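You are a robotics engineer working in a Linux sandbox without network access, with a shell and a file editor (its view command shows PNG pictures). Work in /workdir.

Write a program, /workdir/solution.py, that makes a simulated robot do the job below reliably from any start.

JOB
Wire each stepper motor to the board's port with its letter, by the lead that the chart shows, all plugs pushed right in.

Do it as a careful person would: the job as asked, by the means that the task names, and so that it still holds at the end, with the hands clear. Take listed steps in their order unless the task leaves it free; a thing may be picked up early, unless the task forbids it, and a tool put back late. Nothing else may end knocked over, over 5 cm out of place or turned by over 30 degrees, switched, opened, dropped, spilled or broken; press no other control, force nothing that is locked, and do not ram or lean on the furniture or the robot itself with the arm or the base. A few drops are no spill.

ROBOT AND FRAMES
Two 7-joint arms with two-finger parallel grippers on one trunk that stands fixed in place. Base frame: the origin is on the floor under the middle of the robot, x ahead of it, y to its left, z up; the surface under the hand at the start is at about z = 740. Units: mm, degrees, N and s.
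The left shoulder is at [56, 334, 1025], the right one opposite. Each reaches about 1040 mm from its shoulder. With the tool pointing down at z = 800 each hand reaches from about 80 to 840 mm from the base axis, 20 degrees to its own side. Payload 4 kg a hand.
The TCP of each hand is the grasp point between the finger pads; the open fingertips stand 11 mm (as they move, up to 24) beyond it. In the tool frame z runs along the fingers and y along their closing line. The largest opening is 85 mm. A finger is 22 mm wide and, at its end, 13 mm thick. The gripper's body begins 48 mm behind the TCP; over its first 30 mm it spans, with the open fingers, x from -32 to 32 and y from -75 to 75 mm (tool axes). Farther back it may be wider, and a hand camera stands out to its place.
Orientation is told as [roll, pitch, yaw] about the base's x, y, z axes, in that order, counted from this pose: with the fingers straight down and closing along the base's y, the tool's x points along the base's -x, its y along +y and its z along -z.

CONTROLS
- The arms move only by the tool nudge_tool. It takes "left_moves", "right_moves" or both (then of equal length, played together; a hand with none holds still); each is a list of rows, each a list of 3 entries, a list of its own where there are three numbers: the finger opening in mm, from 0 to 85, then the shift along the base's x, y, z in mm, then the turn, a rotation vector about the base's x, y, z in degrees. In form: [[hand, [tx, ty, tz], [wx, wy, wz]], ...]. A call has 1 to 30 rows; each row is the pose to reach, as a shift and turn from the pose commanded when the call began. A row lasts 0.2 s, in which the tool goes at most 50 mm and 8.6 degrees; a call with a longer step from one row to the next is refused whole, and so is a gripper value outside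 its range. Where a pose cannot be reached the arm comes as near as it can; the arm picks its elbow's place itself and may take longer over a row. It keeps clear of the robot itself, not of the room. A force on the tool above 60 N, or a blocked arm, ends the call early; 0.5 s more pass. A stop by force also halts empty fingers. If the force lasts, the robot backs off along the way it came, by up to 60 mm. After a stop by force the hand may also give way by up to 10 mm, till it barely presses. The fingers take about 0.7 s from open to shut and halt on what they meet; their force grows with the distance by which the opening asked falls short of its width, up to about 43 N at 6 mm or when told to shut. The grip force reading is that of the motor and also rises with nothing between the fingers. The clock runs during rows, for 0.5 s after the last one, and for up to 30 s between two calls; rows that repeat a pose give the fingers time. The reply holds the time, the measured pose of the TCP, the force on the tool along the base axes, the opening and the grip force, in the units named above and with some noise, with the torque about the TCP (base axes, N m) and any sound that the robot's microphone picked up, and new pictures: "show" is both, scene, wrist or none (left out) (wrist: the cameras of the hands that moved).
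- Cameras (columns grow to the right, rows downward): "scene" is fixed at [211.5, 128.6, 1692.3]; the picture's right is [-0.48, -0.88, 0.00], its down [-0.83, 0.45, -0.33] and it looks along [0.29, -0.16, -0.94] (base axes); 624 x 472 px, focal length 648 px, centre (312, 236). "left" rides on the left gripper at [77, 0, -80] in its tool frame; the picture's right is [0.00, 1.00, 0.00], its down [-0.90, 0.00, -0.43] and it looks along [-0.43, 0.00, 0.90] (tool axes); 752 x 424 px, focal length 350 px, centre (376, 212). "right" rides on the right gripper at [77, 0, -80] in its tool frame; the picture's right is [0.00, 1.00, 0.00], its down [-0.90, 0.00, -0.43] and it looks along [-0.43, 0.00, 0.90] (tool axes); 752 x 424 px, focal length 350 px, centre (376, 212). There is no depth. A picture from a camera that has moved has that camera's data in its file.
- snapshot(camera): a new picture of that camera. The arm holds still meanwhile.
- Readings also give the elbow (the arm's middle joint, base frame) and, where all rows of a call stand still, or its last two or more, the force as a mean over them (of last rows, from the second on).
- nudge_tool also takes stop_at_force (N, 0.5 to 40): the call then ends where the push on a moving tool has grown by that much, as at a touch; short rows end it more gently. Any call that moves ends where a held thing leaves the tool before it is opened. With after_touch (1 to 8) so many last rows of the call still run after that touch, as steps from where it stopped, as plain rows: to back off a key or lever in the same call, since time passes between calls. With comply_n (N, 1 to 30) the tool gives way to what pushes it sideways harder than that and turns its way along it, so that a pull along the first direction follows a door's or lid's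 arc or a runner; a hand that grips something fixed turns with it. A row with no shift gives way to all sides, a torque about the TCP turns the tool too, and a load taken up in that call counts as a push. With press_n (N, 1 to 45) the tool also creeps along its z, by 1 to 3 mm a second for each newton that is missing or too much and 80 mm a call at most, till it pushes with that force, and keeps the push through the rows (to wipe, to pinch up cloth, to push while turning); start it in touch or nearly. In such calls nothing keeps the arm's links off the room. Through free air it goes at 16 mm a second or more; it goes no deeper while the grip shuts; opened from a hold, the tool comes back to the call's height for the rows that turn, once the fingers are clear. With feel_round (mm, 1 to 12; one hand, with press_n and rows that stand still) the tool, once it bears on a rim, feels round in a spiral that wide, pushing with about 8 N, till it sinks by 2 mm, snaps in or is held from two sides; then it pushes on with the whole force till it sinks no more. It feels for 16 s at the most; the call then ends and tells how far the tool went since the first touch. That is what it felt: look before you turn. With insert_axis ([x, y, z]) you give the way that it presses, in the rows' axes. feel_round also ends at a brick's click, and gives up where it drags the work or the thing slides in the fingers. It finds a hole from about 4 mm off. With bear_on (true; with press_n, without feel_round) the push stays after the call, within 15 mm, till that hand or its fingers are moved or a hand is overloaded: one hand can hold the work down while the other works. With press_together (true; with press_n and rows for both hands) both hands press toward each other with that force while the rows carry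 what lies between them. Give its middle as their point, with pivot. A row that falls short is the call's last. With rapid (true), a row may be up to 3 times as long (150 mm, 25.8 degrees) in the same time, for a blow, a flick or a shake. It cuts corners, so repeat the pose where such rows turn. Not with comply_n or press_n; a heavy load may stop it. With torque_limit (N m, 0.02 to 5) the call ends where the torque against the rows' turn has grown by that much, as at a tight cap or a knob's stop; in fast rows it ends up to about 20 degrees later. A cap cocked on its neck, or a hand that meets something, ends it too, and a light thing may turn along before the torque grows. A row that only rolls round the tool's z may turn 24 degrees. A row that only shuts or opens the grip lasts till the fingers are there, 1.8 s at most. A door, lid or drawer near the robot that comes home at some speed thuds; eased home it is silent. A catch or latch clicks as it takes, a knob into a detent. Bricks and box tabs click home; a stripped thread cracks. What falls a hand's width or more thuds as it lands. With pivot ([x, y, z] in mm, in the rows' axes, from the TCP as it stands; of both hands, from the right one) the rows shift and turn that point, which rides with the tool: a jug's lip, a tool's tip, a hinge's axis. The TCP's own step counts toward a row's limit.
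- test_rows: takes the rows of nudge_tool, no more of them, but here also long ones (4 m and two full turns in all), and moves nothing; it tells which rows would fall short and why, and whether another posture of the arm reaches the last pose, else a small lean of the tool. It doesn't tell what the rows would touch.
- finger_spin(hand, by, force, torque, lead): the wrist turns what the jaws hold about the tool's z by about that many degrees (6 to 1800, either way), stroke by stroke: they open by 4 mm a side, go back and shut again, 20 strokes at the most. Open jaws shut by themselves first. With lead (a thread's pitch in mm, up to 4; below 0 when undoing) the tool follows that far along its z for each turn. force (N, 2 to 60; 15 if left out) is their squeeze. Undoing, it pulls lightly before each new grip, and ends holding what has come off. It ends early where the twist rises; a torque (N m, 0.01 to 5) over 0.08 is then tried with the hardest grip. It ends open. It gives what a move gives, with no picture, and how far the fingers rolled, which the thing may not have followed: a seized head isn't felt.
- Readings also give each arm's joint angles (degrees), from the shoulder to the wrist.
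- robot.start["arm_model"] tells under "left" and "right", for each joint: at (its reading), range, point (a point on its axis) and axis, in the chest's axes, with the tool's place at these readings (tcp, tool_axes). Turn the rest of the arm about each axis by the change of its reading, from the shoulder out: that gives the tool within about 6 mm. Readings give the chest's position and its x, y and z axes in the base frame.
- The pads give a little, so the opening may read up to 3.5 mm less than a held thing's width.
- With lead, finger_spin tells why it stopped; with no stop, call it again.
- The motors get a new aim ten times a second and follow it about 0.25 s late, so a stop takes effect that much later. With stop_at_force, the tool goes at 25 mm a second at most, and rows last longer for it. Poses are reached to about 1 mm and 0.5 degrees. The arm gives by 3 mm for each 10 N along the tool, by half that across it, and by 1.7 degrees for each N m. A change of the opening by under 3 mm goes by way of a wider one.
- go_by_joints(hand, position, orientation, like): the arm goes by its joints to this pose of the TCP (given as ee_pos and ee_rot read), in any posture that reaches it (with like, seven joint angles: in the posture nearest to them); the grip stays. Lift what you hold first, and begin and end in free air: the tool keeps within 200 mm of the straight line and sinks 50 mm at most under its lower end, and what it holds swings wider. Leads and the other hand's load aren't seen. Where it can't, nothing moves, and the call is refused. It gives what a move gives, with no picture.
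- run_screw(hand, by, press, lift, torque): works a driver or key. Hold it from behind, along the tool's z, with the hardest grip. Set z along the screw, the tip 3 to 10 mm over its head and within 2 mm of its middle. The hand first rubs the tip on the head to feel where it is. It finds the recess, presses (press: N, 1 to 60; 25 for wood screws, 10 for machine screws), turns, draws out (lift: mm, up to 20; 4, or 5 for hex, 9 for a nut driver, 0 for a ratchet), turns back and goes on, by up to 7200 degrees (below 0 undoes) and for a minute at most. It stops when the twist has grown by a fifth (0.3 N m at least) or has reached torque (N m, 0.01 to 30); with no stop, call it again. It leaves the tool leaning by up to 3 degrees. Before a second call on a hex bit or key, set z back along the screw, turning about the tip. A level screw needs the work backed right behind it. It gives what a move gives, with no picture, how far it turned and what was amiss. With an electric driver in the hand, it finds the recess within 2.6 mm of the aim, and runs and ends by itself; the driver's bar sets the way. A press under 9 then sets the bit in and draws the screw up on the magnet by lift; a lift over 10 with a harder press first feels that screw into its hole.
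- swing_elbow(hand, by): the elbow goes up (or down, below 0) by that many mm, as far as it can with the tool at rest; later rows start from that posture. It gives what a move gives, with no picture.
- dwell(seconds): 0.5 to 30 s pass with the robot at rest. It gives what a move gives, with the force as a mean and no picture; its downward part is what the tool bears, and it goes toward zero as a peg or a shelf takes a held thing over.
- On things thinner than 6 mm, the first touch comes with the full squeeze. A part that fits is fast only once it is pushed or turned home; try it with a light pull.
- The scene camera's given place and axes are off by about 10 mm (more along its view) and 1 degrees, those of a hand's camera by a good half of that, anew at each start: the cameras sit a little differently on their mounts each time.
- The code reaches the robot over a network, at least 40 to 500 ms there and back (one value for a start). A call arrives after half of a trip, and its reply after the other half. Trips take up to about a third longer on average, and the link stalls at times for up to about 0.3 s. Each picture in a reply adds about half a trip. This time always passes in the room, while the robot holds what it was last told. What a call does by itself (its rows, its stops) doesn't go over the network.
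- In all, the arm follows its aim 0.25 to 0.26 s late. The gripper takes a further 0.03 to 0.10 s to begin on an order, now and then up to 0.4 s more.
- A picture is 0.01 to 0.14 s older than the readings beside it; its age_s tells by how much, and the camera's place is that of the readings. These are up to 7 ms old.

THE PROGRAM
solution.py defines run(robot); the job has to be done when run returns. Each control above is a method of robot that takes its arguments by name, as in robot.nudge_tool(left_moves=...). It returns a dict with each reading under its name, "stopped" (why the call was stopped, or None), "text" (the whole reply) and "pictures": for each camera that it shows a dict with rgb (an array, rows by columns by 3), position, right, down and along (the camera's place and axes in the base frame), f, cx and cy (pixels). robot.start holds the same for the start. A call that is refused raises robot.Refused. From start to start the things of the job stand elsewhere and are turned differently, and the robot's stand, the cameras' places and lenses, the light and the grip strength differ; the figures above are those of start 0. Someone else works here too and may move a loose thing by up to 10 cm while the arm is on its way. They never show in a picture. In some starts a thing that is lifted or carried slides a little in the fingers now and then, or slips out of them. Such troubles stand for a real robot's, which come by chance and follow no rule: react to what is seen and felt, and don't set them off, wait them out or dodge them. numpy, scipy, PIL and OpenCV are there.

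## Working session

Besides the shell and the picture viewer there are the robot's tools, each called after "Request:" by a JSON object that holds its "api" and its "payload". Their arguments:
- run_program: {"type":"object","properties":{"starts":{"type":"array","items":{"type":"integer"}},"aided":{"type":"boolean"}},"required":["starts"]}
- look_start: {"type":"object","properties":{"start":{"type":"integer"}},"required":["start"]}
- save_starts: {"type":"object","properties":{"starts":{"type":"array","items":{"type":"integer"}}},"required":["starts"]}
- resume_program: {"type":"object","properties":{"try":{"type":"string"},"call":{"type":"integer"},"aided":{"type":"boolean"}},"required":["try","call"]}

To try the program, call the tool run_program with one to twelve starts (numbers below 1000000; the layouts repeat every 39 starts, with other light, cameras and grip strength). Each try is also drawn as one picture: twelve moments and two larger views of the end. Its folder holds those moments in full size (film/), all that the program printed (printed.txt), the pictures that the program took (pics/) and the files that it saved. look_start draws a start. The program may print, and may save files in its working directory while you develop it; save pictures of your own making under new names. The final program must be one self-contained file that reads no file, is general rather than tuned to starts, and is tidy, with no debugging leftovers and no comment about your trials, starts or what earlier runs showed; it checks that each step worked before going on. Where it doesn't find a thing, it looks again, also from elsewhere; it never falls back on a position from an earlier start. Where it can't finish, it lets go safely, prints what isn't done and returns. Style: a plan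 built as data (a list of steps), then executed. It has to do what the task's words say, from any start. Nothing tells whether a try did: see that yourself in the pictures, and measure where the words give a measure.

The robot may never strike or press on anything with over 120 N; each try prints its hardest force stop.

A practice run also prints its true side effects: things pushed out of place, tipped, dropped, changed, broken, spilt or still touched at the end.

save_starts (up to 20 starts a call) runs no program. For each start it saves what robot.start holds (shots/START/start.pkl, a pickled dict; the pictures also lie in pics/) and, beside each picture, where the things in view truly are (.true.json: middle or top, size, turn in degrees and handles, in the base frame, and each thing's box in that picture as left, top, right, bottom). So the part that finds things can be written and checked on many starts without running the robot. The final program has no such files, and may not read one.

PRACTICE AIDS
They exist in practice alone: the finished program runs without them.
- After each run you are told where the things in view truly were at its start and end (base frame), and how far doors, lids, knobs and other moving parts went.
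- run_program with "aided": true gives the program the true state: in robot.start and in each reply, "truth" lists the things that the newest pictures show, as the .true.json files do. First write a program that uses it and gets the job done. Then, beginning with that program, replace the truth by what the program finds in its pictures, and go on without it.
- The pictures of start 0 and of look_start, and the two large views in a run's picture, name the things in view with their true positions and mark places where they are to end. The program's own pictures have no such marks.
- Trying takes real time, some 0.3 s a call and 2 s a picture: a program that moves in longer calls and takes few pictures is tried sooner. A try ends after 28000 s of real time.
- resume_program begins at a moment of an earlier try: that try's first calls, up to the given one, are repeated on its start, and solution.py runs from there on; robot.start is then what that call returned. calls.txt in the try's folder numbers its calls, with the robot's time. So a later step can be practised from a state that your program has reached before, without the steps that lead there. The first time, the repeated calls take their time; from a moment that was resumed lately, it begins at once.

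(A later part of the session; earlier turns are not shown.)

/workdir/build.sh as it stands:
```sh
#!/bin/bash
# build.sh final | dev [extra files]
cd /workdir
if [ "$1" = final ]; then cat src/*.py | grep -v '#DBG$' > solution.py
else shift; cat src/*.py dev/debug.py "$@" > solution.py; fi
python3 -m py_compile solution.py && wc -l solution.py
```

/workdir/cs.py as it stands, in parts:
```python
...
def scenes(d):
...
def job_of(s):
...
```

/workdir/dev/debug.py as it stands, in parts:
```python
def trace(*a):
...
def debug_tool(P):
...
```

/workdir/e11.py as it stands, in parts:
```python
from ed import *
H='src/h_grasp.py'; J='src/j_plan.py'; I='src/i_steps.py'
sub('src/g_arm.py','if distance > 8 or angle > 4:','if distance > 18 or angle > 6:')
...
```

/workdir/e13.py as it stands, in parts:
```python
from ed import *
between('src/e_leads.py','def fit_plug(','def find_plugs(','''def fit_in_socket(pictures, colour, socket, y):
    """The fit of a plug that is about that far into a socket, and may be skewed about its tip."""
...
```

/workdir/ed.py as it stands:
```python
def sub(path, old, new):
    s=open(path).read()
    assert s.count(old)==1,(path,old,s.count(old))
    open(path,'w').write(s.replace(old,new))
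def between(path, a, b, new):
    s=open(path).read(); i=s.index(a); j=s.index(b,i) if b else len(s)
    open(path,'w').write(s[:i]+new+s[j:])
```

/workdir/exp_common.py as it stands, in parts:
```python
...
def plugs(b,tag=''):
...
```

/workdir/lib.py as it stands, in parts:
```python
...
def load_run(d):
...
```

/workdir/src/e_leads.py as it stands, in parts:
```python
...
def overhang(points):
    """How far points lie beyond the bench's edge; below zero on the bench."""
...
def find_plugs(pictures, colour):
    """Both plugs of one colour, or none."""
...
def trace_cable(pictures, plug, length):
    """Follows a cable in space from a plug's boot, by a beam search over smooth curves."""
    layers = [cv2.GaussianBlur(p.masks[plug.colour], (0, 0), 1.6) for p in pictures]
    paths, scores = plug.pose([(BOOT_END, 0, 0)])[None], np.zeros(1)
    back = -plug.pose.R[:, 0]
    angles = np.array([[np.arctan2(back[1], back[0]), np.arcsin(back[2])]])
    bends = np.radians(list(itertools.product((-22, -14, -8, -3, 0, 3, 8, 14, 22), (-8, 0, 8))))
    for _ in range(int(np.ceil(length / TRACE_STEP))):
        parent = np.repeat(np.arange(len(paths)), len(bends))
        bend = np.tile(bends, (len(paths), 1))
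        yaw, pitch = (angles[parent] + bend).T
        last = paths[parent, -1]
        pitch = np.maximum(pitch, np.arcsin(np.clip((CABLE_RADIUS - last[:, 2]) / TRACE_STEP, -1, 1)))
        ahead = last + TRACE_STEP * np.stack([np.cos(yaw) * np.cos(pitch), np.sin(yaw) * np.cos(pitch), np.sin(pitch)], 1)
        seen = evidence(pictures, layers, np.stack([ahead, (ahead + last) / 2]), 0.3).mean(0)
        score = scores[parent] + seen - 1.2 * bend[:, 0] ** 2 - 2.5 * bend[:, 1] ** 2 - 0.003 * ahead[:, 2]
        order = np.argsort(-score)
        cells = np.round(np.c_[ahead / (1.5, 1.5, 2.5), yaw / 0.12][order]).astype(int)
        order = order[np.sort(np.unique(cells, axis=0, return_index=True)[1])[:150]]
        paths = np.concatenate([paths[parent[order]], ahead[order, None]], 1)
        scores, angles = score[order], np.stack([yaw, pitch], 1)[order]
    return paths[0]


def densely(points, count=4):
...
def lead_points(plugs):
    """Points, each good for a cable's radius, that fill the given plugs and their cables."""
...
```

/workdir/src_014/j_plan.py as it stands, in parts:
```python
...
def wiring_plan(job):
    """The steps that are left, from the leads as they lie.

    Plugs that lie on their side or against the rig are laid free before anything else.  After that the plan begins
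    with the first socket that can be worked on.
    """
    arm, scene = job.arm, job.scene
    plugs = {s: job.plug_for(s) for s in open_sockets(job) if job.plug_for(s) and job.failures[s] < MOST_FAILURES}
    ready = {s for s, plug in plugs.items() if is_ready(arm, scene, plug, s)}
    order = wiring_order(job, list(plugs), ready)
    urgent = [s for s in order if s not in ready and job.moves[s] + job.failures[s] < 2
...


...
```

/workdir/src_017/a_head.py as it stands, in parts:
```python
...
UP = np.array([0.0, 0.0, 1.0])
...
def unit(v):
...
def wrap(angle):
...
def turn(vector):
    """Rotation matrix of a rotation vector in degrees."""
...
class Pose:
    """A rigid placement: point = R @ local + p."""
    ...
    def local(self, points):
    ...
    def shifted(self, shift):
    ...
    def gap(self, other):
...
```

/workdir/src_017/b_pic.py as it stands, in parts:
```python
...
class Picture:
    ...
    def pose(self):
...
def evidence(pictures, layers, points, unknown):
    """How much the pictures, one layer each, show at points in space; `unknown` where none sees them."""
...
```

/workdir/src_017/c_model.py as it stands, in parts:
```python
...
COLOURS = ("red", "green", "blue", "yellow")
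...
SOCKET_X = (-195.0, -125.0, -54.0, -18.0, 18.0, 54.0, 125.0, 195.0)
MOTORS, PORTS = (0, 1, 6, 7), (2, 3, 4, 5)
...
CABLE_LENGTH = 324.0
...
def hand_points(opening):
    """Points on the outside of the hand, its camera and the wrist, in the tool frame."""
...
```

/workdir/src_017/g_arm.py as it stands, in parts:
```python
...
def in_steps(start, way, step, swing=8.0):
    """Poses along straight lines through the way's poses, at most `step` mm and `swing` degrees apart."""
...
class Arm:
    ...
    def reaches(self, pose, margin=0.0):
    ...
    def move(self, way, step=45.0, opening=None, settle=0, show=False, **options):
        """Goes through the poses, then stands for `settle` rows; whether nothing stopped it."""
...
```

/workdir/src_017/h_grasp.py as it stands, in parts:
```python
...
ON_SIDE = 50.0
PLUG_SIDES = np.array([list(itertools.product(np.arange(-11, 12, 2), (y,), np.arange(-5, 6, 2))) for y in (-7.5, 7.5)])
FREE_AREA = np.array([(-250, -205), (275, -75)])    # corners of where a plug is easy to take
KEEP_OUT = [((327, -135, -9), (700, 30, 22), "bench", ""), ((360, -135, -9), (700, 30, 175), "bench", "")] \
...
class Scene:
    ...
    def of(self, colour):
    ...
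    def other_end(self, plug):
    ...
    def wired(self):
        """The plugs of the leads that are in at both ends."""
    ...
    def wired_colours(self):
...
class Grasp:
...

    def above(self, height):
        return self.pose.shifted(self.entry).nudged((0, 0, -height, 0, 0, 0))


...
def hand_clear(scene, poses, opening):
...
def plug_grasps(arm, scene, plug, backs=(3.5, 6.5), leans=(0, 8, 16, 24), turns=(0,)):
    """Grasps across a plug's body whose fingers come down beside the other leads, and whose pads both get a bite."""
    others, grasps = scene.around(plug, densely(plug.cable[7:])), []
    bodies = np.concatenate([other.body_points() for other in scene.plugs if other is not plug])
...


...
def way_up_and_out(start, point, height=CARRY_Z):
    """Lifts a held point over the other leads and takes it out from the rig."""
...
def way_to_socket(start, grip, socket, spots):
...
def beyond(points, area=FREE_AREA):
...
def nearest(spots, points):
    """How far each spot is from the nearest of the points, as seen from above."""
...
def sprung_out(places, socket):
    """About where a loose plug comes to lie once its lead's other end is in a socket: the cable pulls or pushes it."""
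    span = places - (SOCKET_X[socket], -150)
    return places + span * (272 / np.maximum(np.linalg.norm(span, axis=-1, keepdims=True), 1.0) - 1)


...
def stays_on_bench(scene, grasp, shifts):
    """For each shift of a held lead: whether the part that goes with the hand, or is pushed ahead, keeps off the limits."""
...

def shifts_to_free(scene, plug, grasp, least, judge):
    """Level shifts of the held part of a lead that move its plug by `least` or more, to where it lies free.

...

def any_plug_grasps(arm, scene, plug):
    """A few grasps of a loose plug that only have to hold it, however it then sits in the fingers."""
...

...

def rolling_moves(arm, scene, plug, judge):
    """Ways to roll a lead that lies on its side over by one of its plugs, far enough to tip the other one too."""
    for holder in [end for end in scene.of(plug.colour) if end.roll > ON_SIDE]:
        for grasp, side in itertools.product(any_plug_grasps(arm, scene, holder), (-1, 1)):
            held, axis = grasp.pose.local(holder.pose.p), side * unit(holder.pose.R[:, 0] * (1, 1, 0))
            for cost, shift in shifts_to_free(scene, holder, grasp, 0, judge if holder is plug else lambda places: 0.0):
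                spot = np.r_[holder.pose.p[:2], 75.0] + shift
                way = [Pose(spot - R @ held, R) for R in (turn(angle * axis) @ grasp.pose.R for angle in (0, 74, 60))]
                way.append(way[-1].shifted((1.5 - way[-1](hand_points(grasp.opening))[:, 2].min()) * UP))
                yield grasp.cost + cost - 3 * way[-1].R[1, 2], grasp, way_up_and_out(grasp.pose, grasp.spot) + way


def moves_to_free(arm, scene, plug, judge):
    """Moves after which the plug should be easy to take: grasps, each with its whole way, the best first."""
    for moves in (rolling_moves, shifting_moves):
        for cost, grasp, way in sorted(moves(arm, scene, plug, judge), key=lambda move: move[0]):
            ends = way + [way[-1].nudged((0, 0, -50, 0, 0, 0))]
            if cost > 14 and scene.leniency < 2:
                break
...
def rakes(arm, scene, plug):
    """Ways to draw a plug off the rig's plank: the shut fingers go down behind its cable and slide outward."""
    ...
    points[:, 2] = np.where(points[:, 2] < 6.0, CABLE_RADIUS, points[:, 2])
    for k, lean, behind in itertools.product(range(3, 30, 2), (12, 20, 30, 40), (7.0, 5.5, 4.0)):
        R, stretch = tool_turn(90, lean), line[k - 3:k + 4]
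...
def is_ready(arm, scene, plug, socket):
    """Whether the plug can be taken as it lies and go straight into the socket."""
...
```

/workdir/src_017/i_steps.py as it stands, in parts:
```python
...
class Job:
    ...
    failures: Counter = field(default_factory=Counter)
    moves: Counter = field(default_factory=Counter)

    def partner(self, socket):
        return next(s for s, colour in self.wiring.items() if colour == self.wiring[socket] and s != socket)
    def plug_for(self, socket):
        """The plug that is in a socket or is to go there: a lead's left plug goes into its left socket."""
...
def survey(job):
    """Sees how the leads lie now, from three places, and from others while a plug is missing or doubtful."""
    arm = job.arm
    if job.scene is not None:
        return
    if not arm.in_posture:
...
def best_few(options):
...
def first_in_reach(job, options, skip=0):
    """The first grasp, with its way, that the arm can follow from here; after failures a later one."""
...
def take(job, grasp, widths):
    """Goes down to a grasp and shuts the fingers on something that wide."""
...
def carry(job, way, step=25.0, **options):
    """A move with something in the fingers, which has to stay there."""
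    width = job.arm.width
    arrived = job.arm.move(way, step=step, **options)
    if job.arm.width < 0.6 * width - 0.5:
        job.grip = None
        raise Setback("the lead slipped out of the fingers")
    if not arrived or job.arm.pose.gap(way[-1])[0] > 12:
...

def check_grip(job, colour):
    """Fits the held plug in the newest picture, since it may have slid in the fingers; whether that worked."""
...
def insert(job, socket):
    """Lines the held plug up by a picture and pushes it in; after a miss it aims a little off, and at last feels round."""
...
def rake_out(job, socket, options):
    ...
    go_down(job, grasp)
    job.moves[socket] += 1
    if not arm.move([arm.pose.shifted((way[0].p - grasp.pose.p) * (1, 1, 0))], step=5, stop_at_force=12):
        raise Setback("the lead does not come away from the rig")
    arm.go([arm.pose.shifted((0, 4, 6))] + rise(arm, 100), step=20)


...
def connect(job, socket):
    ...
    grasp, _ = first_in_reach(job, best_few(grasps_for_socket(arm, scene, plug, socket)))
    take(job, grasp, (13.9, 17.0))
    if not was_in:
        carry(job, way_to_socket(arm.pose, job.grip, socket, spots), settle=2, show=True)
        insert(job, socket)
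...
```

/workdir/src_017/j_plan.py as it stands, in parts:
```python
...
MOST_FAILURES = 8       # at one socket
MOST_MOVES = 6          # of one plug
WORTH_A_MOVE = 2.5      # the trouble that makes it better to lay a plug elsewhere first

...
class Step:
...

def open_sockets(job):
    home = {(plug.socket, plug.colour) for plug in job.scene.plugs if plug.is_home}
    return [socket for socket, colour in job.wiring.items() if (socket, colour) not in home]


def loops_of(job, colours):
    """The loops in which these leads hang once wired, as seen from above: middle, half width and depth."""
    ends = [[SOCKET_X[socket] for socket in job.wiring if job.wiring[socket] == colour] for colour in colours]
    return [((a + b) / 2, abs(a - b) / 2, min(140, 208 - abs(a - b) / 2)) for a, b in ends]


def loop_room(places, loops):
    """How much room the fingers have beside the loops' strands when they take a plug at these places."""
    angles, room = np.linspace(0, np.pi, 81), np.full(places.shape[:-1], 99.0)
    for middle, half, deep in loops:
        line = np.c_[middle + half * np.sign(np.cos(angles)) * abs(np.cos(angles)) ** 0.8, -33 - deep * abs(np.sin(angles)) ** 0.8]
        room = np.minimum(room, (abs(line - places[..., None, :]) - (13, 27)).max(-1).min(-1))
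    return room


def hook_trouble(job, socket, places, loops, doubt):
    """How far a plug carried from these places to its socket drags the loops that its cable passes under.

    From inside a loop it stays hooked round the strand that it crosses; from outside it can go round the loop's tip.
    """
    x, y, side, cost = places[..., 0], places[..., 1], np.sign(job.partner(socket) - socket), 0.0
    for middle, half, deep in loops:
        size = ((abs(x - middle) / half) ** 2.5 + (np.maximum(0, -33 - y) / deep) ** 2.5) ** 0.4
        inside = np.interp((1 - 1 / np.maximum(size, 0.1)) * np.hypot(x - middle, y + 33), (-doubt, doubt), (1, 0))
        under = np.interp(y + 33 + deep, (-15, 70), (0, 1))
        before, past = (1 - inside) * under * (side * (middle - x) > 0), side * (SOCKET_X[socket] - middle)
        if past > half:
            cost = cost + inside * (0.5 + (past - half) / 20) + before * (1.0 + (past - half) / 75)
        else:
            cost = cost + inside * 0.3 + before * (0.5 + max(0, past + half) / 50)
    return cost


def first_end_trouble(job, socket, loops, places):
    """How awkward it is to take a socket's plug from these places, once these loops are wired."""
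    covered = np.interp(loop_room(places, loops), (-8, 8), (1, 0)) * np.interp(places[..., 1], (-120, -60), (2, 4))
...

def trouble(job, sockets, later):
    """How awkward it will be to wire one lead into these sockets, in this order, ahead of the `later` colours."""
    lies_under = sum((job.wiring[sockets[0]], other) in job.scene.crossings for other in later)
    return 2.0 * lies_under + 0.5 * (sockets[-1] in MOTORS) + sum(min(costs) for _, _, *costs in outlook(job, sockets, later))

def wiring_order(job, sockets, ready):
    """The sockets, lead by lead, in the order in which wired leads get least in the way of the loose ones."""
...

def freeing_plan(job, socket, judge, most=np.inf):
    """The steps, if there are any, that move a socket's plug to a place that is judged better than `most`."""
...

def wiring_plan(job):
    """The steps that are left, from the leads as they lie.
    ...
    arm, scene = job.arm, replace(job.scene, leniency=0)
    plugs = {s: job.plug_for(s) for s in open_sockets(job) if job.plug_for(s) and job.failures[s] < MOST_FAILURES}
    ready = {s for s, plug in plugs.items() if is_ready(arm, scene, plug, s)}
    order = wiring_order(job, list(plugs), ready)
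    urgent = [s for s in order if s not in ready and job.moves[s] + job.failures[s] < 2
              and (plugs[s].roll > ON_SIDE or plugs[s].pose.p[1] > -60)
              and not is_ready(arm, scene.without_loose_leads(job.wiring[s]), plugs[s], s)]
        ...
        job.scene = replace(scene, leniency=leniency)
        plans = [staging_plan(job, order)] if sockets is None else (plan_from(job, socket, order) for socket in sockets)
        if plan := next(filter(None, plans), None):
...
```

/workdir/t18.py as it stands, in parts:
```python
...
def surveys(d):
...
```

```bash
cd /workdir && cat > e14.py <<'E'
from ed import *
J='src/j_plan.py'; H='src/h_grasp.py'; I='src/i_steps.py'
between(J,'def open_sockets(','def trouble(','''def open_sockets(job):
    """The sockets that their plug is not right in; once there are none, those where a cable has pulled it askew."""
    home = {plug.socket: plug for plug in job.scene.plugs if plug.is_home and job.wiring[plug.socket] == plug.colour}
    return [socket for socket in job.wiring if socket not in home] \\
        or [socket for socket, plug in home.items() if abs(plug.yaw - 90) > 5 and job.repeats[socket] < 2]


def loop_of(job, colour):
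    """The line, seen from above, in which a lead hangs or will hang once wired.  A narrow loop bulges outward."""
    a, b = (SOCKET_X[socket] for socket in job.wiring if job.wiring[socket] == colour)
    if colour in job.scene.wired_colours():
        first, second = sorted(job.scene.of(colour), key=lambda plug: abs(plug.pose.p[0] - a))
        line = np.r_[first.cable, second.cable[::-1]][:, :2]
    else:
        angles, half = np.linspace(0, np.pi, 61), abs(a - b) / 2
        deep = min(137, 205 - half)
        across, out = np.sign((a - b) * np.cos(angles)) * abs(np.cos(angles)) ** 0.8, abs(np.sin(angles)) ** 0.8
        bulge = max(0, deep - half) * out * (0.22 * across + 0.12 * np.sign(a + b))
        line = np.c_[(a + b) / 2 + half * across + bulge, -33 - deep * out]
    return np.r_[[(a, 20), (a, -10)], line, [(b, -10), (b, 20)]]


def loops_without(job, colours, plug):
    return [loop_of(job, colour) for colour in colours if colour != plug.colour]


def loop_room(places, loops):
    """How much room the fingers have beside the loops' strands when they take a plug at these places."""
    strands = np.concatenate([np.zeros((0, 2))] + loops)
    return (abs(strands - places[..., None, :]) - (13, 27)).max(-1).min(-1, initial=99.0)


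def depth_in(places, loop):
    """How far places lie inside a loop; below zero outside it."""
    rays = loop - places[..., None, :]
    winding = wrap(np.diff(np.degrees(np.arctan2(rays[..., 1], rays[..., 0])))).sum(-1)
    return nearest(places, loop) * np.where(abs(winding) > 180, 1, -1)


def hook_trouble(job, socket, places, loops, doubt):
    """How far a plug carried from these places to its socket drags the loops that its cable passes under.

    From inside a loop it stays hooked round the strand that it crosses.  From outside it can go round the loop's tip,
    but that pulls at any other loop that it starts in.
    """
    x, y, side = places[..., 0], places[..., 1], np.sign(job.partner(socket) - socket)
    cost = hooked = detour = 0.0
    for loop in loops:
        middle, half = (loop[0, 0] + loop[-1, 0]) / 2, abs(loop[0, 0] - loop[-1, 0]) / 2
        inside = np.interp(depth_in(places, loop), (-doubt, doubt), (0, 1))
        under = np.interp(y - loop[:, 1].min(), (-15, 70), (0, 1))
        before, past = (1 - inside) * under * (side * (middle - x) > 0), side * (SOCKET_X[socket] - middle)
        if past > half:
            cost = cost + inside * (1.0 + (past - half) / 20) + before * (0.7 + (past - half) / 100)
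            hooked, detour = np.maximum(hooked, inside), np.maximum(detour, before)
        else:
            cost = cost + inside * 0.3 + before * (0.5 + max(0, past + half) / 50)
    return cost + 1.5 * hooked * detour


def first_end_trouble(job, socket, loops, places):
    """How awkward it is to take a socket's plug from these places, once these loops are wired."""
    covered = np.interp(loop_room(places, loops), (-5, 12), (1, 0)) * np.interp(places[..., 1], (-120, -60), (4, 5))
    return covered + hook_trouble(job, socket, places, loops, 8)


def far_end_trouble(job, socket, loops, loose, places):
    """The same for a plug that is first pulled or pushed from these places, as its lead's other plug goes in."""
    caught = np.interp(loop_room(places, loops), (-10, 5), (1, 0))
    places = sprung_out(places, job.partner(socket))
    x, y = places[..., 0], places[..., 1]
    covered = np.interp(loop_room(places, loops), (-15, 20), (1, 0)) * np.interp(y, (-170, -60), (5, 8))
    return caught + covered + hook_trouble(job, socket, places, loops, 15) + 3.0 * ((x > 305) & (y > -150)) \\
        + np.interp(overhang(places), (-30, -10), (0, 8)) + np.interp(nearest(places, loose), (12, 28), (1.0, 0)) \\
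        + np.interp(y, (-60, -30), (0, 2.5))


def judges_for(job, sockets, later):
    """For the sockets of one lead, wired in this order ahead of the `later` colours: how awkward places are for their plugs."""
    loops = loops_without(job, set(COLOURS) - later, job.plug_for(sockets[0]))
    loose = lead_points([plug for plug in job.scene.plugs if plug.colour in later])
    judges = partial(first_end_trouble, job, sockets[0], loops), partial(far_end_trouble, job, sockets[-1], loops, loose)
    return dict(zip(sockets, judges))


def outlook(job, socket, judge):
    """The trouble if a socket's plug is left where it lies, and the trouble if it is laid in a better place now."""
    plug = job.plug_for(socket)
    costs = judge(np.array([plug.pose.p[:2]] + [(plug.pose.p[0], y) for y in (-100, -135, -170, -210)]))
    getting_out = first_end_trouble(job, socket, loops_without(job, job.scene.wired_colours(), plug), plug.pose.p[:2]) / 3
    movable = plug.socket is None and job.moves[socket] + job.failures[socket] < 3
    return costs[0], costs[1:].min() + WORTH_A_MOVE + getting_out if movable else np.inf


''')
sub(J,"sum(min(costs) for _, _, *costs in outlook(job, sockets, later))","\\\n        sum(min(outlook(job, socket, judge)) for socket, judge in judges_for(job, sockets, later).items())".replace("\\\n        sum","SUMX"))
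sub(J,"0.5 * (sockets[-1] in MOTORS) + SUMX","0.5 * (sockets[-1] in MOTORS) \\\n        + sum")
between(J,'def freeing_plan(','def wiring_plan(','''def freeing_plan(job, socket, judges, gain=None):
    """The steps, if there are any, that move a socket's plug; with `gain`, only so that the judges see that much of one."""
    arm, scene, plug = job.arm, job.scene, job.plug_for(socket)

    def trouble_at(places, end_places):
        return judges[socket](places) + (judges[job.partner(socket)](end_places) if len(judges) > 1 else 0.0)

    def judge(places, end_places):
        change = trouble_at(places, end_places) - trouble_at(plug.pose.p[:2], scene.other_end(plug).pose.p[:2])
        return change if gain is None else np.where(change < -gain, change, np.inf)

    ways = [(lay_free, moves_to_free(arm, scene, plug, judge))]
    if gain is None:
        ways.insert((job.moves[socket] + job.failures[socket]) % 3 // 2, (rake_out, rakes(arm, scene, plug)))
    for action, moves in ways:
        if job.moves[socket] < MOST_MOVES and (options := best_few(moves)):
            return [Step(action, (socket, options)), Step(survey)]
    return []


def staging_plan(job, judged):
    """The steps, if any, that lay a plug out of the way of trouble before the leads ahead of it are wired."""
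    for socket, judges in judged.items():
        left, moved = outlook(job, socket, judges[socket])
        trace("NOTE stage", socket, round(left, 1), round(moved, 1)) if left > moved else None  #DBG
        if left > moved and (plan := freeing_plan(job, socket, judges, 1.0)):
            return plan
    return []


def plan_from(job, socket, judged):
    """The steps that begin with this socket: a move of its plug, or of one beside it, if that is called for; or the wiring."""
    scene, plug, far_end = job.scene, job.plug_for(socket), job.plug_for(job.partner(socket))
    ready = is_ready(job.arm, scene, plug, socket)
    if not ready or job.failures[socket] > 2 * job.moves[socket] + 2:
        beside = [s for s in judged if s != socket and job.plug_for(s).pose.gap(plug.pose)[0] < 35]
        if plan := next(filter(None, (freeing_plan(job, s, judged[s]) for s in [socket] + beside)), None):
            return plan
    pushed_off = plug.socket is None and far_end.socket is None and overhang(sprung_out(far_end.pose.p[:2], socket)) > -5
    if not ready or (pushed_off and scene.leniency < 2):
        return []
    rest = [(Step(review, (s,)), Step(connect, (s,)), Step(survey)) for s in judged if s != socket]
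    return [Step(connect, (socket,)), Step(survey), *itertools.chain(*rest)]


def with_judges(job, order):
    """The sockets in their order, each with the judges for its lead."""
    leads = [(colour, tuple(sockets)) for colour, sockets in itertools.groupby(order, job.wiring.get)]
    return {socket: judges_for(job, sockets, {colour for colour, _ in leads[k + 1:]})
            for k, (_, sockets) in enumerate(leads) for socket in sockets}


''')
sub(J,"if job.plug_for(s) and job.failures[s] < MOST_FAILURES}","if job.plug_for(s) and job.failures[s] + job.repeats[s] < MOST_FAILURES}")
sub(J,"    order = wiring_order(job, list(plugs), ready)\n","    order = wiring_order(job, list(plugs), ready)\n    judged = with_judges(job, order)\n")
sub(J,"[staging_plan(job, order)] if sockets is None else (plan_from(job, socket, order) for","[staging_plan(job, judged)] if sockets is None else (plan_from(job, socket, judged) for")
sub(J,"WORTH_A_MOVE = 2.5 ","WORTH_A_MOVE = 2.0 ")
sub(I,"    moves: Counter = field(default_factory=Counter)\n","    moves: Counter = field(default_factory=Counter)\n    repeats: Counter = field(default_factory=Counter)   # pushes of a plug that was in already\n")
sub(I,"    take(job, grasp, (13.9, 17.0))\n    if not was_in:\n        carry(job, way_to_socket(arm.pose, job.grip, socket, spots), settle=2, show=True)",
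"    job.repeats[socket] += was_in\n    take(job, grasp, (13.9, 17.0))\n    if not was_in:\n        draw_from_under(job, scene, plug)\n        carry(job, way_to_socket(arm.pose, job.grip, socket, spots), settle=2, show=True)")
sub(I,'''    arrived = job.arm.move(way, step=step, **options)
''','''    arrived = job.arm.move(way, step=step, **options)
    if arrived and job.arm.pose.gap(way[-1])[0] > 6:
        arrived = job.arm.move(way[-1:], step=step, **options)
''')
sub(I,'''def check_grip(''','''def draw_from_under(job, scene, plug):
    """Draws the held plug back from under any cable that lies over its front, which it would else take along."""
    x, y, z = plug.pose.local(lead_points([other for other in scene.plugs if other.colour != plug.colour])).T
    if np.any((x > -12) & (x < 26) & (abs(y) < 9) & (z * plug.pose.R[2, 2] > -2) & (plug.roll < ON_SIDE)):
        trace("NOTE drawn")  #DBG
        carry(job, [job.arm.pose.shifted(2 * UP - 24 * unit(plug.pose.R[:, 0] * (1, 1, 0)))], step=8)


def check_grip(''')
sub(I,'''    arm = job.arm
    grasp, way = first_in_reach(job, options, job.failures[socket])
    trace("move"''','''    arm, scene = job.arm, job.scene
    grasp, way = first_in_reach(job, options, job.failures[socket])
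    trace("move"''')
sub(I,'''    job.moves[socket] += 1
    carry(job, way[:-1] + [way[-1].shifted(12 * UP)])
''','''    job.moves[socket] += 1
    if not grasp.along:
        draw_from_under(job, scene, grasp.plug)
    carry(job, [arm.pose.shifted((way[0].p[2] - arm.pose.p[2]) * UP)] + way[1:-1] + [way[-1].shifted(12 * UP)])
''')
# far end and moves
sub(H,"    return places + span * (272 / np.maximum(np.linalg.norm(span, axis=-1, keepdims=True), 1.0) - 1)",
"    before = np.maximum(np.linalg.norm(span, axis=-1, keepdims=True), 1.0)\n    return places + span * (np.interp(before, (150, 230, 300, 400), (240, 260, 285, 291)) / before - 1)")
E
python3 e14.py; grep -n "def trouble" -A6 src/j_plan.py
```

```text
112:def trouble(job, sockets, later):
113-    """How awkward it will be to wire one lead into these sockets, in this order, ahead of the `later` colours."""
114-    lies_under = sum((job.wiring[sockets[0]], other) in job.scene.crossings for other in later)
115-    return 2.0 * lies_under + 0.5 * (sockets[-1] in MOTORS) \
116-        + sum(min(outlook(job, socket, judge)) for socket, judge in judges_for(job, sockets, later).items())
117-
118-
--
140:    def trouble_at(places, end_places):
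141-        return judges[socket](places) + (judges[job.partner(socket)](end_places) if len(judges) > 1 else 0.0)
142-
143-    def judge(places, end_places):
144-        change = trouble_at(places, end_places) - trouble_at(plug.pose.p[:2], scene.other_end(plug).pose.p[:2])
145-        return change if gain is None else np.where(change < -gain, change, np.inf)
146-
```

```bash
cd /workdir && cat > e15.py <<'E'
from ed import *
J='src/j_plan.py'; H='src/h_grasp.py'; I='src/i_steps.py'
between(J,'    def trouble_at(','    ways = [(lay_free','''    own, other = judges[socket], judges.get(job.partner(socket), lambda places: 0.0)

    def judge(places, end_places):
        cost = own(places) + other(end_places) - other(scene.other_end(plug).pose.p[:2])
        return cost if gain is None else np.where(cost < own(plug.pose.p[:2]) - gain, cost, np.inf)

''')
sub(J,"job.plug_for(socket)\n\n    own, other","job.plug_for(socket)\n    own, other")
between(H,'def shifts_to_free(','def any_plug_grasps(','''def trailed(plug, grasp, shifts, pushed):
    """Where a plug comes to lie after shifts of its lead's held part.

    Held near by, it goes along with the hand.  Held from afar, it trails behind it, or is pushed ahead by this share.
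    """
    start, held = plug.pose.p[:2], grasp.spot[:2]
    span = start - held - shifts
    taut = 1 - np.linalg.norm(start - held) / np.maximum(np.linalg.norm(span, axis=1, keepdims=True), 1.0)
    stiff = np.interp(grasp.distance_to(plug), (40, 130), (1, 0))
    return start + stiff * shifts - (1 - stiff) * span * np.maximum(taut, pushed * taut)


def shifts_to_free(scene, plug, grasp, least, judge):
    """Level shifts of the held part of a lead that move its plug by `least` or more, to where it lies free.

    `judge` tells how awkward the places of this plug and of the other one would be for what comes next.  The best few
    shifts are given, with their costs.
    """
    shifts = np.array(list(itertools.product(np.arange(-160, 161, 20.0), repeat=2)))
    start, held, end = plug.pose.p[:2], grasp.spot[:2], scene.other_end(plug)
    places, end_places = trailed(plug, grasp, shifts, 0.0), trailed(end, grasp, shifts, 1.0)
    passed = held + np.linspace(0.1, 1, 10)[:, None, None] * shifts
    costs = min(grasp.distance_to(plug), 200) / 40 + np.linalg.norm(shifts, axis=1) / 80 + np.maximum(0, beyond(held + shifts) - 30) / 3
    if end.socket is not None:
        anchor, places = np.array([SOCKET_X[end.socket], -70]), sprung_out(places, end.socket)
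        before, after = np.linalg.norm(held - anchor), np.linalg.norm(held + shifts - anchor, axis=1)
        costs += np.maximum(0, after - max(before, grasp.distance_to(end) - 85)) / 2 + np.maximum(0, min(before, 110) - after) / 4 \\
            + 6.0 * (grasp.distance_to(end) < 130)
    else:
        costs += np.linalg.norm(end_places - end.pose.p[:2], axis=1) / 100 \\
            + np.maximum(0, beyond(end_places) - max(beyond(end.pose.p[:2]), 20)) / 6
    others = lead_points([p for p in scene.plugs if p.colour != plug.colour])[::2]
    costs += beyond(places) / 6 + judge(places, end_places) + np.maximum(0, 45 - nearest(places, others)) / 6 \\
        + np.maximum(0, 28 - nearest(held + shifts, others)) / 15
    useful = (np.minimum(np.linalg.norm(places - start, axis=1), np.linalg.norm(shifts, axis=1)) >= least) \\
        & stays_on_bench(scene, grasp, shifts) & (nearest(passed, lead_points(scene.wired())[::4]).min(0) > 11)
    return [(costs[k], np.r_[shifts[k], 0]) for k in np.argsort(costs) if useful[k]][:3]


''')
sub(H,'''    def above(self, height):''','''    def distance_to(self, plug):
        """How much cable there is between the fingers and a plug of this lead."""
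        return self.along if plug is self.plug else CABLE_LENGTH - self.along

    def above(self, height):''')
between(H,'def rolling_moves(','def moves_to_free(','''def rolling_moves(arm, scene, plug, judge):
    """Ways to roll a lead that lies on its side over by one of its plugs, far enough to tip the other one too.

    The plug may first be swung toward the rig, to give the hand room beside it.
    """
    for holder in [end for end in scene.of(plug.colour) if end.roll > ON_SIDE]:
        for grasp in any_plug_grasps(arm, scene, holder):
            held = grasp.pose.local(holder.pose.p)
            shifts = shifts_to_free(scene, holder, grasp, 0, judge if holder is plug else lambda own, other: judge(other, own))
            for (cost, shift), side, most in itertools.product(shifts, (-1, 1), (0, 40, 80)):
                spot, swing = np.r_[holder.pose.p[:2], 75.0] + shift, turn((0, 0, np.clip(90 - holder.yaw, -most, most)))
                axis = side * unit(holder.pose.R[:, 0] * (1, 1, 0))
                way = [Pose(spot - R @ held, R) for R in (swing @ turn(angle * axis) @ grasp.pose.R for angle in (0, 74, 60))]
                way.append(way[-1].shifted((1.5 - way[-1](hand_points(grasp.opening))[:, 2].min()) * UP))
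                yield grasp.cost + cost + most / 20 - 3 * way[-1].R[1, 2], grasp, way_up_and_out(grasp.pose, grasp.spot) + way


''')
E
python3 e15.py; cat > t26.py <<'E'
# t26.py RUN:i,j : plan from cached scenes
from cs import *
import lib
def show(d,i,s,verbose=True):
    job=job_of(s); out=[]; lib.trace=lambda *a: out.append(a); t=time.time()
    plan=wiring_plan(job); o=[a for a in out if a[0]=='order'][0]
    txt='%s:%d %s [%s] was %s%s -> '%(d[1:3]+':'+d[9:],i,''.join(map(str,o[2])),o[1],(s['step'][0] or '')[:4],s['step'][1])
    if plan:
        k=plan[0].arguments[0]; txt+='%s%d %s'%(plan[0].action.__name__[:4],k,job.plug_for(k).pose.p[:2].round().astype(int))
        if len(plan[0].arguments)>1:
            g,w=plan[0].arguments[1][0]; txt+=' by %s%d %s->%s c%s'%('' if g.plug is job.plug_for(k) else 'far',g.along,g.spot[:2].round().astype(int),w[-1]((0,0,24))[:2].round().astype(int),getattr(g,'note',[''])[0])
            if abs(w[-1].R[2,1])>0.5: txt+=' ROLL '+debug_tool(w[-1])
    txt+=' '+' '.join('%s:%s>%s'%a[1:] for a in out if a[0]=='NOTE stage')+' '.join('~%d'%a[1] for a in out if a[0]=='NOTE lenient')+' %.0fs'%(time.time()-t)
    return txt,plan
if __name__=='__main__':
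  for a in sys.argv[1:]:
    d,*ks=a.split(':'); V=scenes(d)
    for i in (map(int,ks[0].split(',')) if ks else range(len(V)-1)): print(show(d,i,V[i])[0])
E
python3 t26.py 017_start142:0,1,2,3,4,5,6,7,8,13,14 017_start149:0,1,2,3,4,5,6,7,9,10 017_start134:0,1,2,3,4,5,6 016_start110:0,1,2,3,4,5,6,7,8,9,10
```

```text
17:142:0 12046537 [17.6] was lay_0 -> lay_0 [-133  -43] by 12 [-101  -49]->[-61 -89] c5.42 0:5.5>2.0 3s
17:142:1 12046537 [16.8] was lay_5 -> lay_5 [-171 -116] by 0 [-168 -117]->[-168 -157] c10.02 5:10.3>2.4 1s
17:142:2 12045637 [15.9] was conn1 -> lay_3 [-117 -149] by 0 [-114 -150]->[-94 -70] c7.66 3:7.0>2.0 1s
17:142:3 2045637 [10.1] was conn2 -> conn2 [ 95 -60] 3:7.0>2.0 1s
17:142:4 045637 [17.3] was conn0 -> lay_3 [-117 -148] by 0 [-114 -148]->[-94 -68] c12.6 3:7.0>4.3 1s
17:142:5 43756 [12.1] was conn4 -> conn4 [  90 -104] 3:6.8>4.3 1s
17:142:6 5637 [16.4] was conn5 -> conn5 [-214 -136] 3:7.0>4.3 1s
17:142:7 673 [11.8] was conn3 -> lay_3 [ -39 -124] by 28 [   8 -138]->[ -92 -198] c10.84 3:10.1>4.3 1s
17:142:8 673 [14.1] was conn3 -> lay_3 [ -61 -118] by 44 [   1 -135]->[-119 -195] c12.25 3:10.5>4.6 2s
17:142:13 3 [7.0] was lay_3 -> lay_3 [ -37 -218] by 0 [ -34 -218]->[ -33 -200] c5.8 ROLL [-52.1, -208.7, 37.9] y112.3 l5.0 r-60.4  1s
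17:142:14 3 [11.3] was lay_3 -> lay_3 [ -30 -170] by 20 [  10 -178]->[  30 -198] c8.05  1s
17:149:0 73120465 [18.2] was lay_5 -> lay_2 [ 287 -113] by 0 [ 284 -114]->[ 264 -174] c2.6 2:6.5>2.0 2s
17:149:1 04736512 [16.2] was lay_1 -> lay_1 [ -66 -119] by 0 [ -63 -121]->[ -83 -101] c7.9 1:4.9>2.0 1s
17:149:2 04657312 [14.9] was lay_2 -> lay_2 [ 131 -112] by 0 [ 127 -112]->[ 147 -212] c4.28 2:14.6>2.6 1s
17:149:3 04736512 [16.0] was conn0 -> conn0 [-261  -74]  0s
17:149:4 4736512 [10.7] was conn4 -> conn4 [ 83 -56]  0s
17:149:5 736512 [15.7] was conn6 -> conn7 [ 184 -108]  0s
17:149:6 51237 [11.6] was conn1 -> lay_3 [-146 -202] by far36 [ 144 -148]->[ 244 -188] c13.47  1s
17:149:7 2537 [10.8] was lay_5 -> conn2 [ 143 -184] 5:2.9>2.0 1s
17:149:9 537 [13.8] was lay_5 -> conn5 [ -78 -152] 5:8.2>4.7 1s
17:149:10 537 [12.8] was conn5 -> lay_5 [ -92 -144] by 108 [  29 -104]->[ 129 -184] c8.23 5:10.4>5.5 1s
17:134:0 04126573 [14.2] was lay_5 -> lay_5 [-211 -102] by 0 [-208 -102]->[-208 -202] c2.46 5:10.5>2.6 3s
17:134:1 04657312 [12.9] was conn0 -> lay_2 [ 118 -165] by 0 [ 114 -164]->[ 194 -224] c6.59 2:6.3>2.4 2s
17:134:2 4657312 [7.9] was conn4 -> lay_2 [ 118 -164] by 0 [ 115 -164]->[ 195 -224] c7.58 2:6.3>2.4 1s
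17:134:3 657312 [12.9] was conn6 -> lay_2 [ 118 -164] by 0 [ 115 -164]->[ 195 -224] c7.63 2:6.3>2.4 2s
17:134:4 57312 [7.7] was conn5 -> lay_2 [ 118 -164] by 0 [ 115 -164]->[ 195 -224] c7.6 2:6.3>2.4 1s
17:134:5 7312 [16.2] was conn1 -> lay_2 [ 117 -153] by 44 [  53 -152]->[ 173 -212] c9.49 2:10.5>5.9 2s
17:134:6 273 [11.1] was conn2 -> lay_2 [ 123 -145] by 116 [  -9 -169]->[-149 -209] c11.27 2:10.4>5.5 1s
16:110:0 73120465 [18.2] was conn1 -> lay_2 [ 287 -113] by 0 [ 284 -114]->[ 264 -174] c2.29 2:6.5>2.0 1s
16:110:1 2043765 [13.8] was lay_2 -> lay_6 [282  -1] by 0 [279  -1]->[ 259 -161] c2.69 6:2.9>2.0 2s
16:110:2 2046537 [11.6] was conn2 -> lay_5 [-81 -37] by 0 [-77 -37]->[ -77 -197] c13.25 5:14.6>2.0 2s
16:110:3 046537 [18.5] was rake5 -> rake5 [-81 -37] by 60 [ -1 -11]->[ -1 -42] c  1s
16:110:4 406537 [18.7] was rake5 -> rake5 [-81 -41] by 52 [-10 -29]->[-10 -59] c  1s
16:110:5 046537 [18.7] was conn0 -> conn0 [-261  -74] 5:15.0>4.1 2s
16:110:6 46537 [12.7] was conn4 -> lay_5 [-83 -58] by 52 [-11 -60]->[ -11 -220] c7.32 5:15.0>4.1 2s
16:110:7 6537 [18.1] was lay_5 -> conn6 [275   0] 5:15.0>5.1 2s
16:110:8 3765 [19.4] was rake6 -> rake6 [248  -7] by 60 [174 -17]->[174 -72] c  1s
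16:110:9 6537 [18.4] was conn6 -> conn6 [248 -49] 5:13.8>5.8 2s
16:110:10 537 [14.7] was conn5 -> conn5 [-129  -96] 5:12.3>6.1~1 1s
```

```bash
cd /workdir && cat > e16.py <<'E'
from ed import *
J='src/j_plan.py'; H='src/h_grasp.py'; I='src/i_steps.py'
sub(J,"inside * (1.0 + (past - half) / 20)","inside * (0.5 + 80 / half + (past - half) / 20)")
sub(H,'''    others = lead_points([p for p in scene.plugs if p.colour != plug.colour])[::2]
    costs += beyond(places) / 6 + judge(places, end_places) + np.maximum(0, 45 - nearest(places, others)) / 6 \\
        + np.maximum(0, 28 - nearest(held + shifts, others)) / 15
''','''    others = [other for other in scene.plugs if other.colour != plug.colour]
    cables, bodies = lead_points(others)[::2], np.reshape([other.pose.p for other in others], (-1, 3))
    costs += beyond(places) / 6 + judge(places, end_places) + np.maximum(0, 50 - nearest(places, bodies)) / 8 \\
        + np.maximum(0, 38 - nearest(places, cables)) / 12 + np.maximum(0, 28 - nearest(held + shifts, cables)) / 15
''')
sub(H,"(-250, -205), (275, -75)","(-250, -212), (275, -75)")
E
python3 e16.py; python3 t26.py 017_start142:0,1,2,14 017_start149:1,6; cat > t27.py <<'E'
from cs import *
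s=scenes('017_start142')[14]; job=job_of(s); p=job.plug_for(3); arm=job.arm
M=sorted(rolling_moves(arm,job.scene,p,lambda a,b:0*a[:,0]),key=lambda m:m[0]); print(len(M),p.roll,len(any_plug_grasps(arm,job.scene,p)))
for c,g,w in M[:8]: print(round(c,1),debug_tool(w[-1]),[arm.reaches(q) for q in w],hand_clear(job.scene,in_steps(w[0],w[1:],40,20),24))
E
python3 t27.py
```

```text
17:142:0 12046537 [17.6] was lay_0 -> lay_0 [-133  -43] by 12 [-101  -49]->[-61 -89] c5.3 0:5.5>2.0 3s
17:142:1 12046537 [16.8] was lay_5 -> lay_5 [-171 -116] by 0 [-168 -117]->[-188 -217] c8.03 5:10.4>2.4 1s
17:142:2 12045637 [15.9] was conn1 -> lay_3 [-117 -149] by 0 [-114 -150]->[-134 -210] c4.62 3:8.8>2.0 1s
17:142:14 3 [11.3] was lay_3 -> lay_3 [ -30 -170] by 20 [  10 -178]->[  30 -198] c5.58  3s
17:149:1 04736512 [16.2] was lay_1 -> lay_1 [ -66 -119] by 0 [ -63 -121]->[-63 -81] c5.93 1:4.9>2.0 1s
17:149:6 51237 [11.6] was conn1 -> lay_5 [-151 -185] by far140 [  52 -141]->[ 172 -161] c13.99  1s
54 89.90853289702761 3
31.2 [-87.5, -209.7, 37.9] y174.2 l5.0 r-60.4 [np.True_, np.True_, np.True_, np.False_, np.False_, np.False_] True
31.9 [-90.9, -207.5, 36.3] y165.5 l-0.0 r-60.0 [np.True_, np.True_, np.True_, np.False_, np.False_, np.False_] True
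32.2 [-87.5, -209.7, 37.9] y174.2 l5.0 r-60.4 [np.True_, np.True_, np.True_, np.False_, np.False_, np.False_] True
33.9 [-100.8, -206.7, 37.9] y134.2 l5.0 r-60.4 [np.True_, np.True_, np.True_, np.True_, np.True_, np.True_] True
34.9 [-100.8, -206.7, 37.9] y134.2 l5.0 r-60.4 [np.True_, np.True_, np.True_, np.True_, np.True_, np.True_] True
34.9 [-101.9, -202.8, 36.3] y125.5 l-0.0 r-60.0 [np.True_, np.True_, np.True_, np.True_, np.True_, np.True_] True
36.1 [-78.3, -173.9, 37.9] y156.8 l5.0 r60.4 [np.True_, np.True_, np.True_, np.False_, np.False_, np.False_] True
36.8 [-70.7, -185.2, 37.9] y116.8 l5.0 r60.4 [np.True_, np.True_, np.True_, np.True_, np.True_, np.True_] True
```

```bash
cd /workdir && cat >> t27.py <<'E'
g=any_plug_grasps(arm,job.scene,p)[0]; print(g.cost,g.spot,shifts_to_free(job.scene,p,g,0,lambda a,b:0*a[:,0]))
sh=np.array([[0,0.],[0,-20],[20,0],[-20,-20]]); print(stays_on_bench(job.scene,g,sh),nearest(g.spot[:2]+sh,lead_points(job.scene.wired())))
for q in job.scene.wired(): print(q.colour,q.socket,q.cable[[10,-1]].round().tolist())
E
python3 t27.py | tail -8
```

```text
0.15 [ -26.97233121 -170.77607699    6.71012995] [(np.float64(33.612704113788986), array([-60., -20.,   0.])), (np.float64(43.37784213934787), array([-80., -20.,   0.])), (np.float64(52.93566260236642), array([-100.,  -20.,    0.]))]
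[ True  True  True  True] [ 6.70346748  4.56219991 12.59119669 22.68546948]
red 1 [[-139.0, -108.0, 22.0], [-93.0, -167.0, 2.0]]
red 2 [[-49.0, -110.0, 27.0], [-101.0, -168.0, 2.0]]
blue 4 [[-1.0, -105.0, 16.0], [-25.0, -187.0, 2.0]]
blue 0 [[-157.0, -95.0, 27.0], [-79.0, -68.0, 24.0]]
yellow 6 [[145.0, -107.0, 24.0], [114.0, -159.0, 2.0]]
yellow 5 [[58.0, -107.0, 20.0], [123.0, -162.0, 2.0]]
```

```bash
cd /workdir && cat > e17.py <<'E'
from ed import *
L='src/e_leads.py'
sub(L,'''    return paths[0]
''','''    borne_out = np.cumsum(evidence(pictures, layers, paths[0], 0.3) - 0.2)
    return paths[0, :max(9, borne_out.argmax() + 2)]
''')
sub(L,'"""Follows a cable in space from a plug\'s boot, by a beam search over smooth curves."""','"""Follows a cable in space from a plug\'s boot, by a beam search over smooth curves, as far as it shows."""')
E
python3 e17.py; cat > t28.py <<'E'
from t4 import *
from t18 import surveys
for d in ('017_start142','017_start149','017_start123','016_start110'):
    S,P,fs=load_run('runs/'+d)
    for k,_ in surveys(d)[::3]:
        V=P[k:k+3]; print(d[9:],k,[(p.colour[0],len(p.cable),p.cable[-1].round().astype(int).tolist()) for c in COLOURS for p in find_plugs(V,c) if len(p.cable)<22])
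E
python3 t28.py
```

```text
142 6 [('g', 16, [62, -155, 2])]
142 19 [('g', 16, [23, -151, 2]), ('g', 21, [69, -162, 2]), ('y', 21, [-30, -151, 4]), ('y', 21, [-36, -146, 2])]
142 34 [('g', 16, [23, -152, 2])]
142 49 [('b', 9, [-3, -90, 25]), ('y', 21, [124, -156, 2])]
142 63 [('b', 9, [1, -92, 31])]
142 75 [('b', 9, [-3, -91, 29])]
142 87 [('b', 9, [-3, -91, 29])]
149 6 [('r', 20, [98, -158, 2])]
149 18 []
149 33 []
149 47 [('r', 17, [-66, -145, 2])]
149 61 [('r', 15, [30, -69, 2]), ('g', 11, [5, -101, 14]), ('y', 10, [19, -82, 6])]
123 6 []
123 18 []
123 32 []
123 48 []
123 62 []
123 77 []
110 6 [('r', 20, [97, -158, 6])]
110 20 []
110 33 []
110 46 []
110 60 [('y', 21, [15, -90, 2])]
110 73 []
110 87 [('y', 20, [33, -90, 9]), ('y', 9, [77, -90, 30])]
110 99 []
```

```bash
cd /workdir && python3 - <<'E'
from ed import *
H='src/h_grasp.py'
sub(H,"densely(plug.cable[7:])","densely(plug.cable)[28:]")
sub(H,"range(3, 30, 2), (12","range(3, min(30, len(line) - 3), 2), (12")
E
./build.sh dev; grep "PIC69 " runs/017_start142/log.txt | cut -c1-30; head -3 runs/017_start142/calls.txt; awk '{print}' runs/017_start142/calls.txt | grep -E " (49[0-9]|50[0-9])\.[0-9]" | head; python3 t26.py 017_start142:13
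```

```text
1788 solution.py
      t487.8 [-119.9, -132.2, 
1 4.3 s nudge_tool
2 16.1 s go_by_joints
3 17.5 s nudge_tool
205 491.3 s test_rows
206 495.3 s nudge_tool
207 496.7 s nudge_tool
208 498.5 s nudge_tool
209 500.2 s nudge_tool
210 503.2 s nudge_tool
211 504.7 s nudge_tool
212 506.0 s nudge_tool
213 507.4 s nudge_tool
214 508.5 s nudge_tool
17:142:13 3 [7.0] was lay_3 -> lay_3 [ -37 -218] by 0 [ -34 -218]->[ -33 -200] c5.11 ROLL [-52.1, -208.7, 37.9] y112.3 l5.0 r-60.4  1s
```

Request:
{"api": "resume_program", "payload": {"try": "017_start142", "call": 204}}

```text
start 142: the program ran to its end; ended at 718 s after 95 calls; force stops 0; side effects: none; picture: runs/018_start142/film.png
truly, at the start (base frame, mm): green motor lead middle [528.0, -142.0, 743.0]; green plug middle [416.0, 1.0, 746.0], turned 43.0 degrees; green plug middle [635.0, -289.0, 746.0], turned -144.0 degrees; red motor lead middle [415.0, -10.0, 746.0]; red plug middle [268.0, 92.0, 746.0], turned 49.0 degrees; red plug middle [587.0, -58.0, 749.0], turned -92.0 degrees; yellow motor lead middle [479.0, -56.0, 744.0]; yellow plug middle [371.0, 90.0, 746.0], turned 37.0 degrees; yellow plug middle [582.0, -206.0, 746.0], turned -145.0 degrees; blue motor lead middle [550.0, -38.0, 743.0]; blue plug middle [450.0, 115.0, 746.0], turned 33.0 degrees; blue plug middle [650.0, -191.0, 746.0], turned -147.0 degrees; wiring chart middle [710.0, 238.0, 873.0], turned -45.0 degrees; printed robot hand middle [818.0, -272.0, 818.0], turned -45.0 degrees
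truly, at the end (base frame, mm): green motor lead middle [563.0, -135.0, 752.0]; green plug middle [515.0, -37.0, 748.0], turned 141.0 degrees; green plug middle [704.0, -95.0, 780.0], turned -45.0 degrees; red motor lead middle [432.0, 43.0, 763.0]; red plug middle [477.0, 131.0, 780.0], turned -46.0 degrees; red plug middle [528.0, 81.0, 780.0], turned -45.0 degrees; yellow motor lead middle [580.0, -98.0, 761.0]; yellow plug middle [604.0, 4.0, 780.0], turned -45.0 degrees; yellow plug middle [655.0, -46.0, 780.0], turned -44.0 degrees; blue motor lead middle [473.0, 76.0, 771.0]; blue plug middle [428.0, 181.0, 780.0], turned -45.0 degrees; blue plug middle [579.0, 30.0, 780.0], turned -45.0 degrees; wiring chart middle [710.0, 238.0, 873.0], turned -45.0 degrees
truly, parts that move: little finger link turns from 0 (shut) to 95 (open) degrees: 85 at the start, 85 to 85 on the way, 85 at the end; little finger tip turns from 0 (shut) to 95 (open) degrees: 85 at the start, 85 to 85 on the way, 85 at the end
Not done: the green plug in port Y
```

```bash
cd /workdir && ./sl.sh 018_start142 | cut -c1-250; grep "seen green" runs/018_start142/log.txt | grep -v socket; awk '/^STEP lay_free/{n++} n==1' runs/018_start142/log.txt | head -16 | cut -c1-150; python3 t18.py 018_start142
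```

```text
lay_3 @8 < 7.0 3 set> | move [-12,-201,37] y109 l5.0 r-60 ((4.75),True) | grasp green [-29,-211,29] y-179 l10 r0.0 24 0.0 0.0
lay_3 @12 < 7.6 3 set> | move [10,-193,36] y132 l-0.0 r-60 ((3.49),True) | grasp green [-17,-162,26] y132 l-0.0 r0.0 24 0.0 0.83
lay_3 @16 < 8.1 3 set> | move [85,-176,36] y123 l-0.0 r-60 ((4.6),True) | grasp green [-1.8,-167,26] y123 l-0.0 r0.0 24 0.0 0.83
lay_3 @20 < 8.6 3 set> | move [23,-152,37] y107 l5.0 r-60 ((6.59),True) | grasp green [40,-149,28] y99 l10 r0.0 24 0.0 0.0
lay_3 @24 < 9.2 3 set> | move [27,-145,37] y111 l5.0 r-60 ((7.11),True) | grasp green [23,-141,27] y103 l10 r0.0 24 0.0 0.0
lay_3 @28 < 9.8 3 set> | move [35,-114,37] y103 l5.0 r-60 ((7.7),True) | grasp green [32,-133,27] y95 l10 r0.0 24 0.0 0.0
clea  @32 < 10 3 set>
   seen green ([-36.4, -211.4, 9.2], [92.3, -5.9, -179.3]) 1.75 
   seen green ([-20.3, -160.0, 8.0], [88.8, -0.3, 132.1]) 1.77 
   seen green ([-3.7, -164.9, 7.7], [89.3, 0.1, 123.8]) 1.77 
   seen green ([39.3, -142.5, 8.2], [84.8, 0.3, 99.1]) 1.77 
   seen green ([22.1, -134.9, 7.6], [86.1, -0.6, 103.3]) 1.76 
   seen green ([31.7, -126.2, 7.8], [84.8, -0.1, 95.0]) 1.75 
   seen green ([20.6, -104.7, 7.8], [88.3, -0.2, 95.4]) 1.75 
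STEP lay_free (3,)
move [-12.0, -201.5, 37.9] y109.4 l5.0 r-60.4 (np.float64(4.75), True)
grasp green [-29.4, -211.3, 29.0] y-179.3 l10.0 r0.0 24 0.0 0.0
      t522.7 [-19.4, -211.1, 69.9] y-179.5 l10.5 r0.2 F [0.2, 0.1, -0.5] o 24.0 q [-12, 63, -73, 104, -123, -63, 56] PIC9  
closer green 1.76 [ 5.7 92.5] [1.   0.97 0.99 1.  ] ([-36.5, -211.4, 9.0], [92.3, -7.0, -179.3])
      t523.9 [-26.2, -211.9, 52.2] y-178.9 l9.8 r-0.1 F [-0.2, 0.1, 0.8] o 24.0 q [-10, 64, -71, 106, -121, -60, 54]   
      t525.7 [-29.5, -209.8, 29.4] y-179.5 l9.8 r-0.1 F [0.2, -0.2, 1.0] o 24.0 q [-9, 66, -69, 106, -118, -58, 52]   
      t526.9 [-30.3, -211.3, 28.9] y-179.5 l10.2 r0.1 F [-0.1, -0.3, 0.3] o 24.0 q [-9, 66, -69, 106, -118, -58, 52]   
down [-0.8  0.  -0.1]
      t528.6 [-30.0, -211.1, 29.3] y-179.5 l10.2 r0.1 F [0.2, 0.2, 0.0] o 13.2 q [-9, 66, -69, 106, -119, -58, 52]   
      t535.0 [-12.9, -200.9, 48.9] y109.4 l5.0 r-60.5 F [0.4, 0.5, 0.2] o 13.2 q [64, 58, -10, 119, -94, -69, -93]   
      t536.4 [-10.7, -202.9, 38.4] y109.4 l4.9 r-60.4 F [0.1, -0.4, 0.6] o 13.2 q [65, 59, -10, 120, -93, -69, -94]   
      t537.7 [-10.8, -202.8, 38.7] y109.4 l4.9 r-60.4 F [-0.0, 0.1, -0.2] o 23.9 q [64, 59, -10, 120, -93, -69, -94]   
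      t539.1 [-50.9, -219.1, 62.3] y109.5 l5.0 r-60.4 F [-0.5, 0.2, -0.5] o 23.4 q [69, 56, -13, 119, -100, -72, -92]   
      t541.8 [-51.2, -218.6, 101.2] y100.7 l9.7 r-0.2 F [0.0, 0.0, 0.0] o 24.4 q [2, 36, -50, 117, -134, -36, -26]   
STEP survey ()
```

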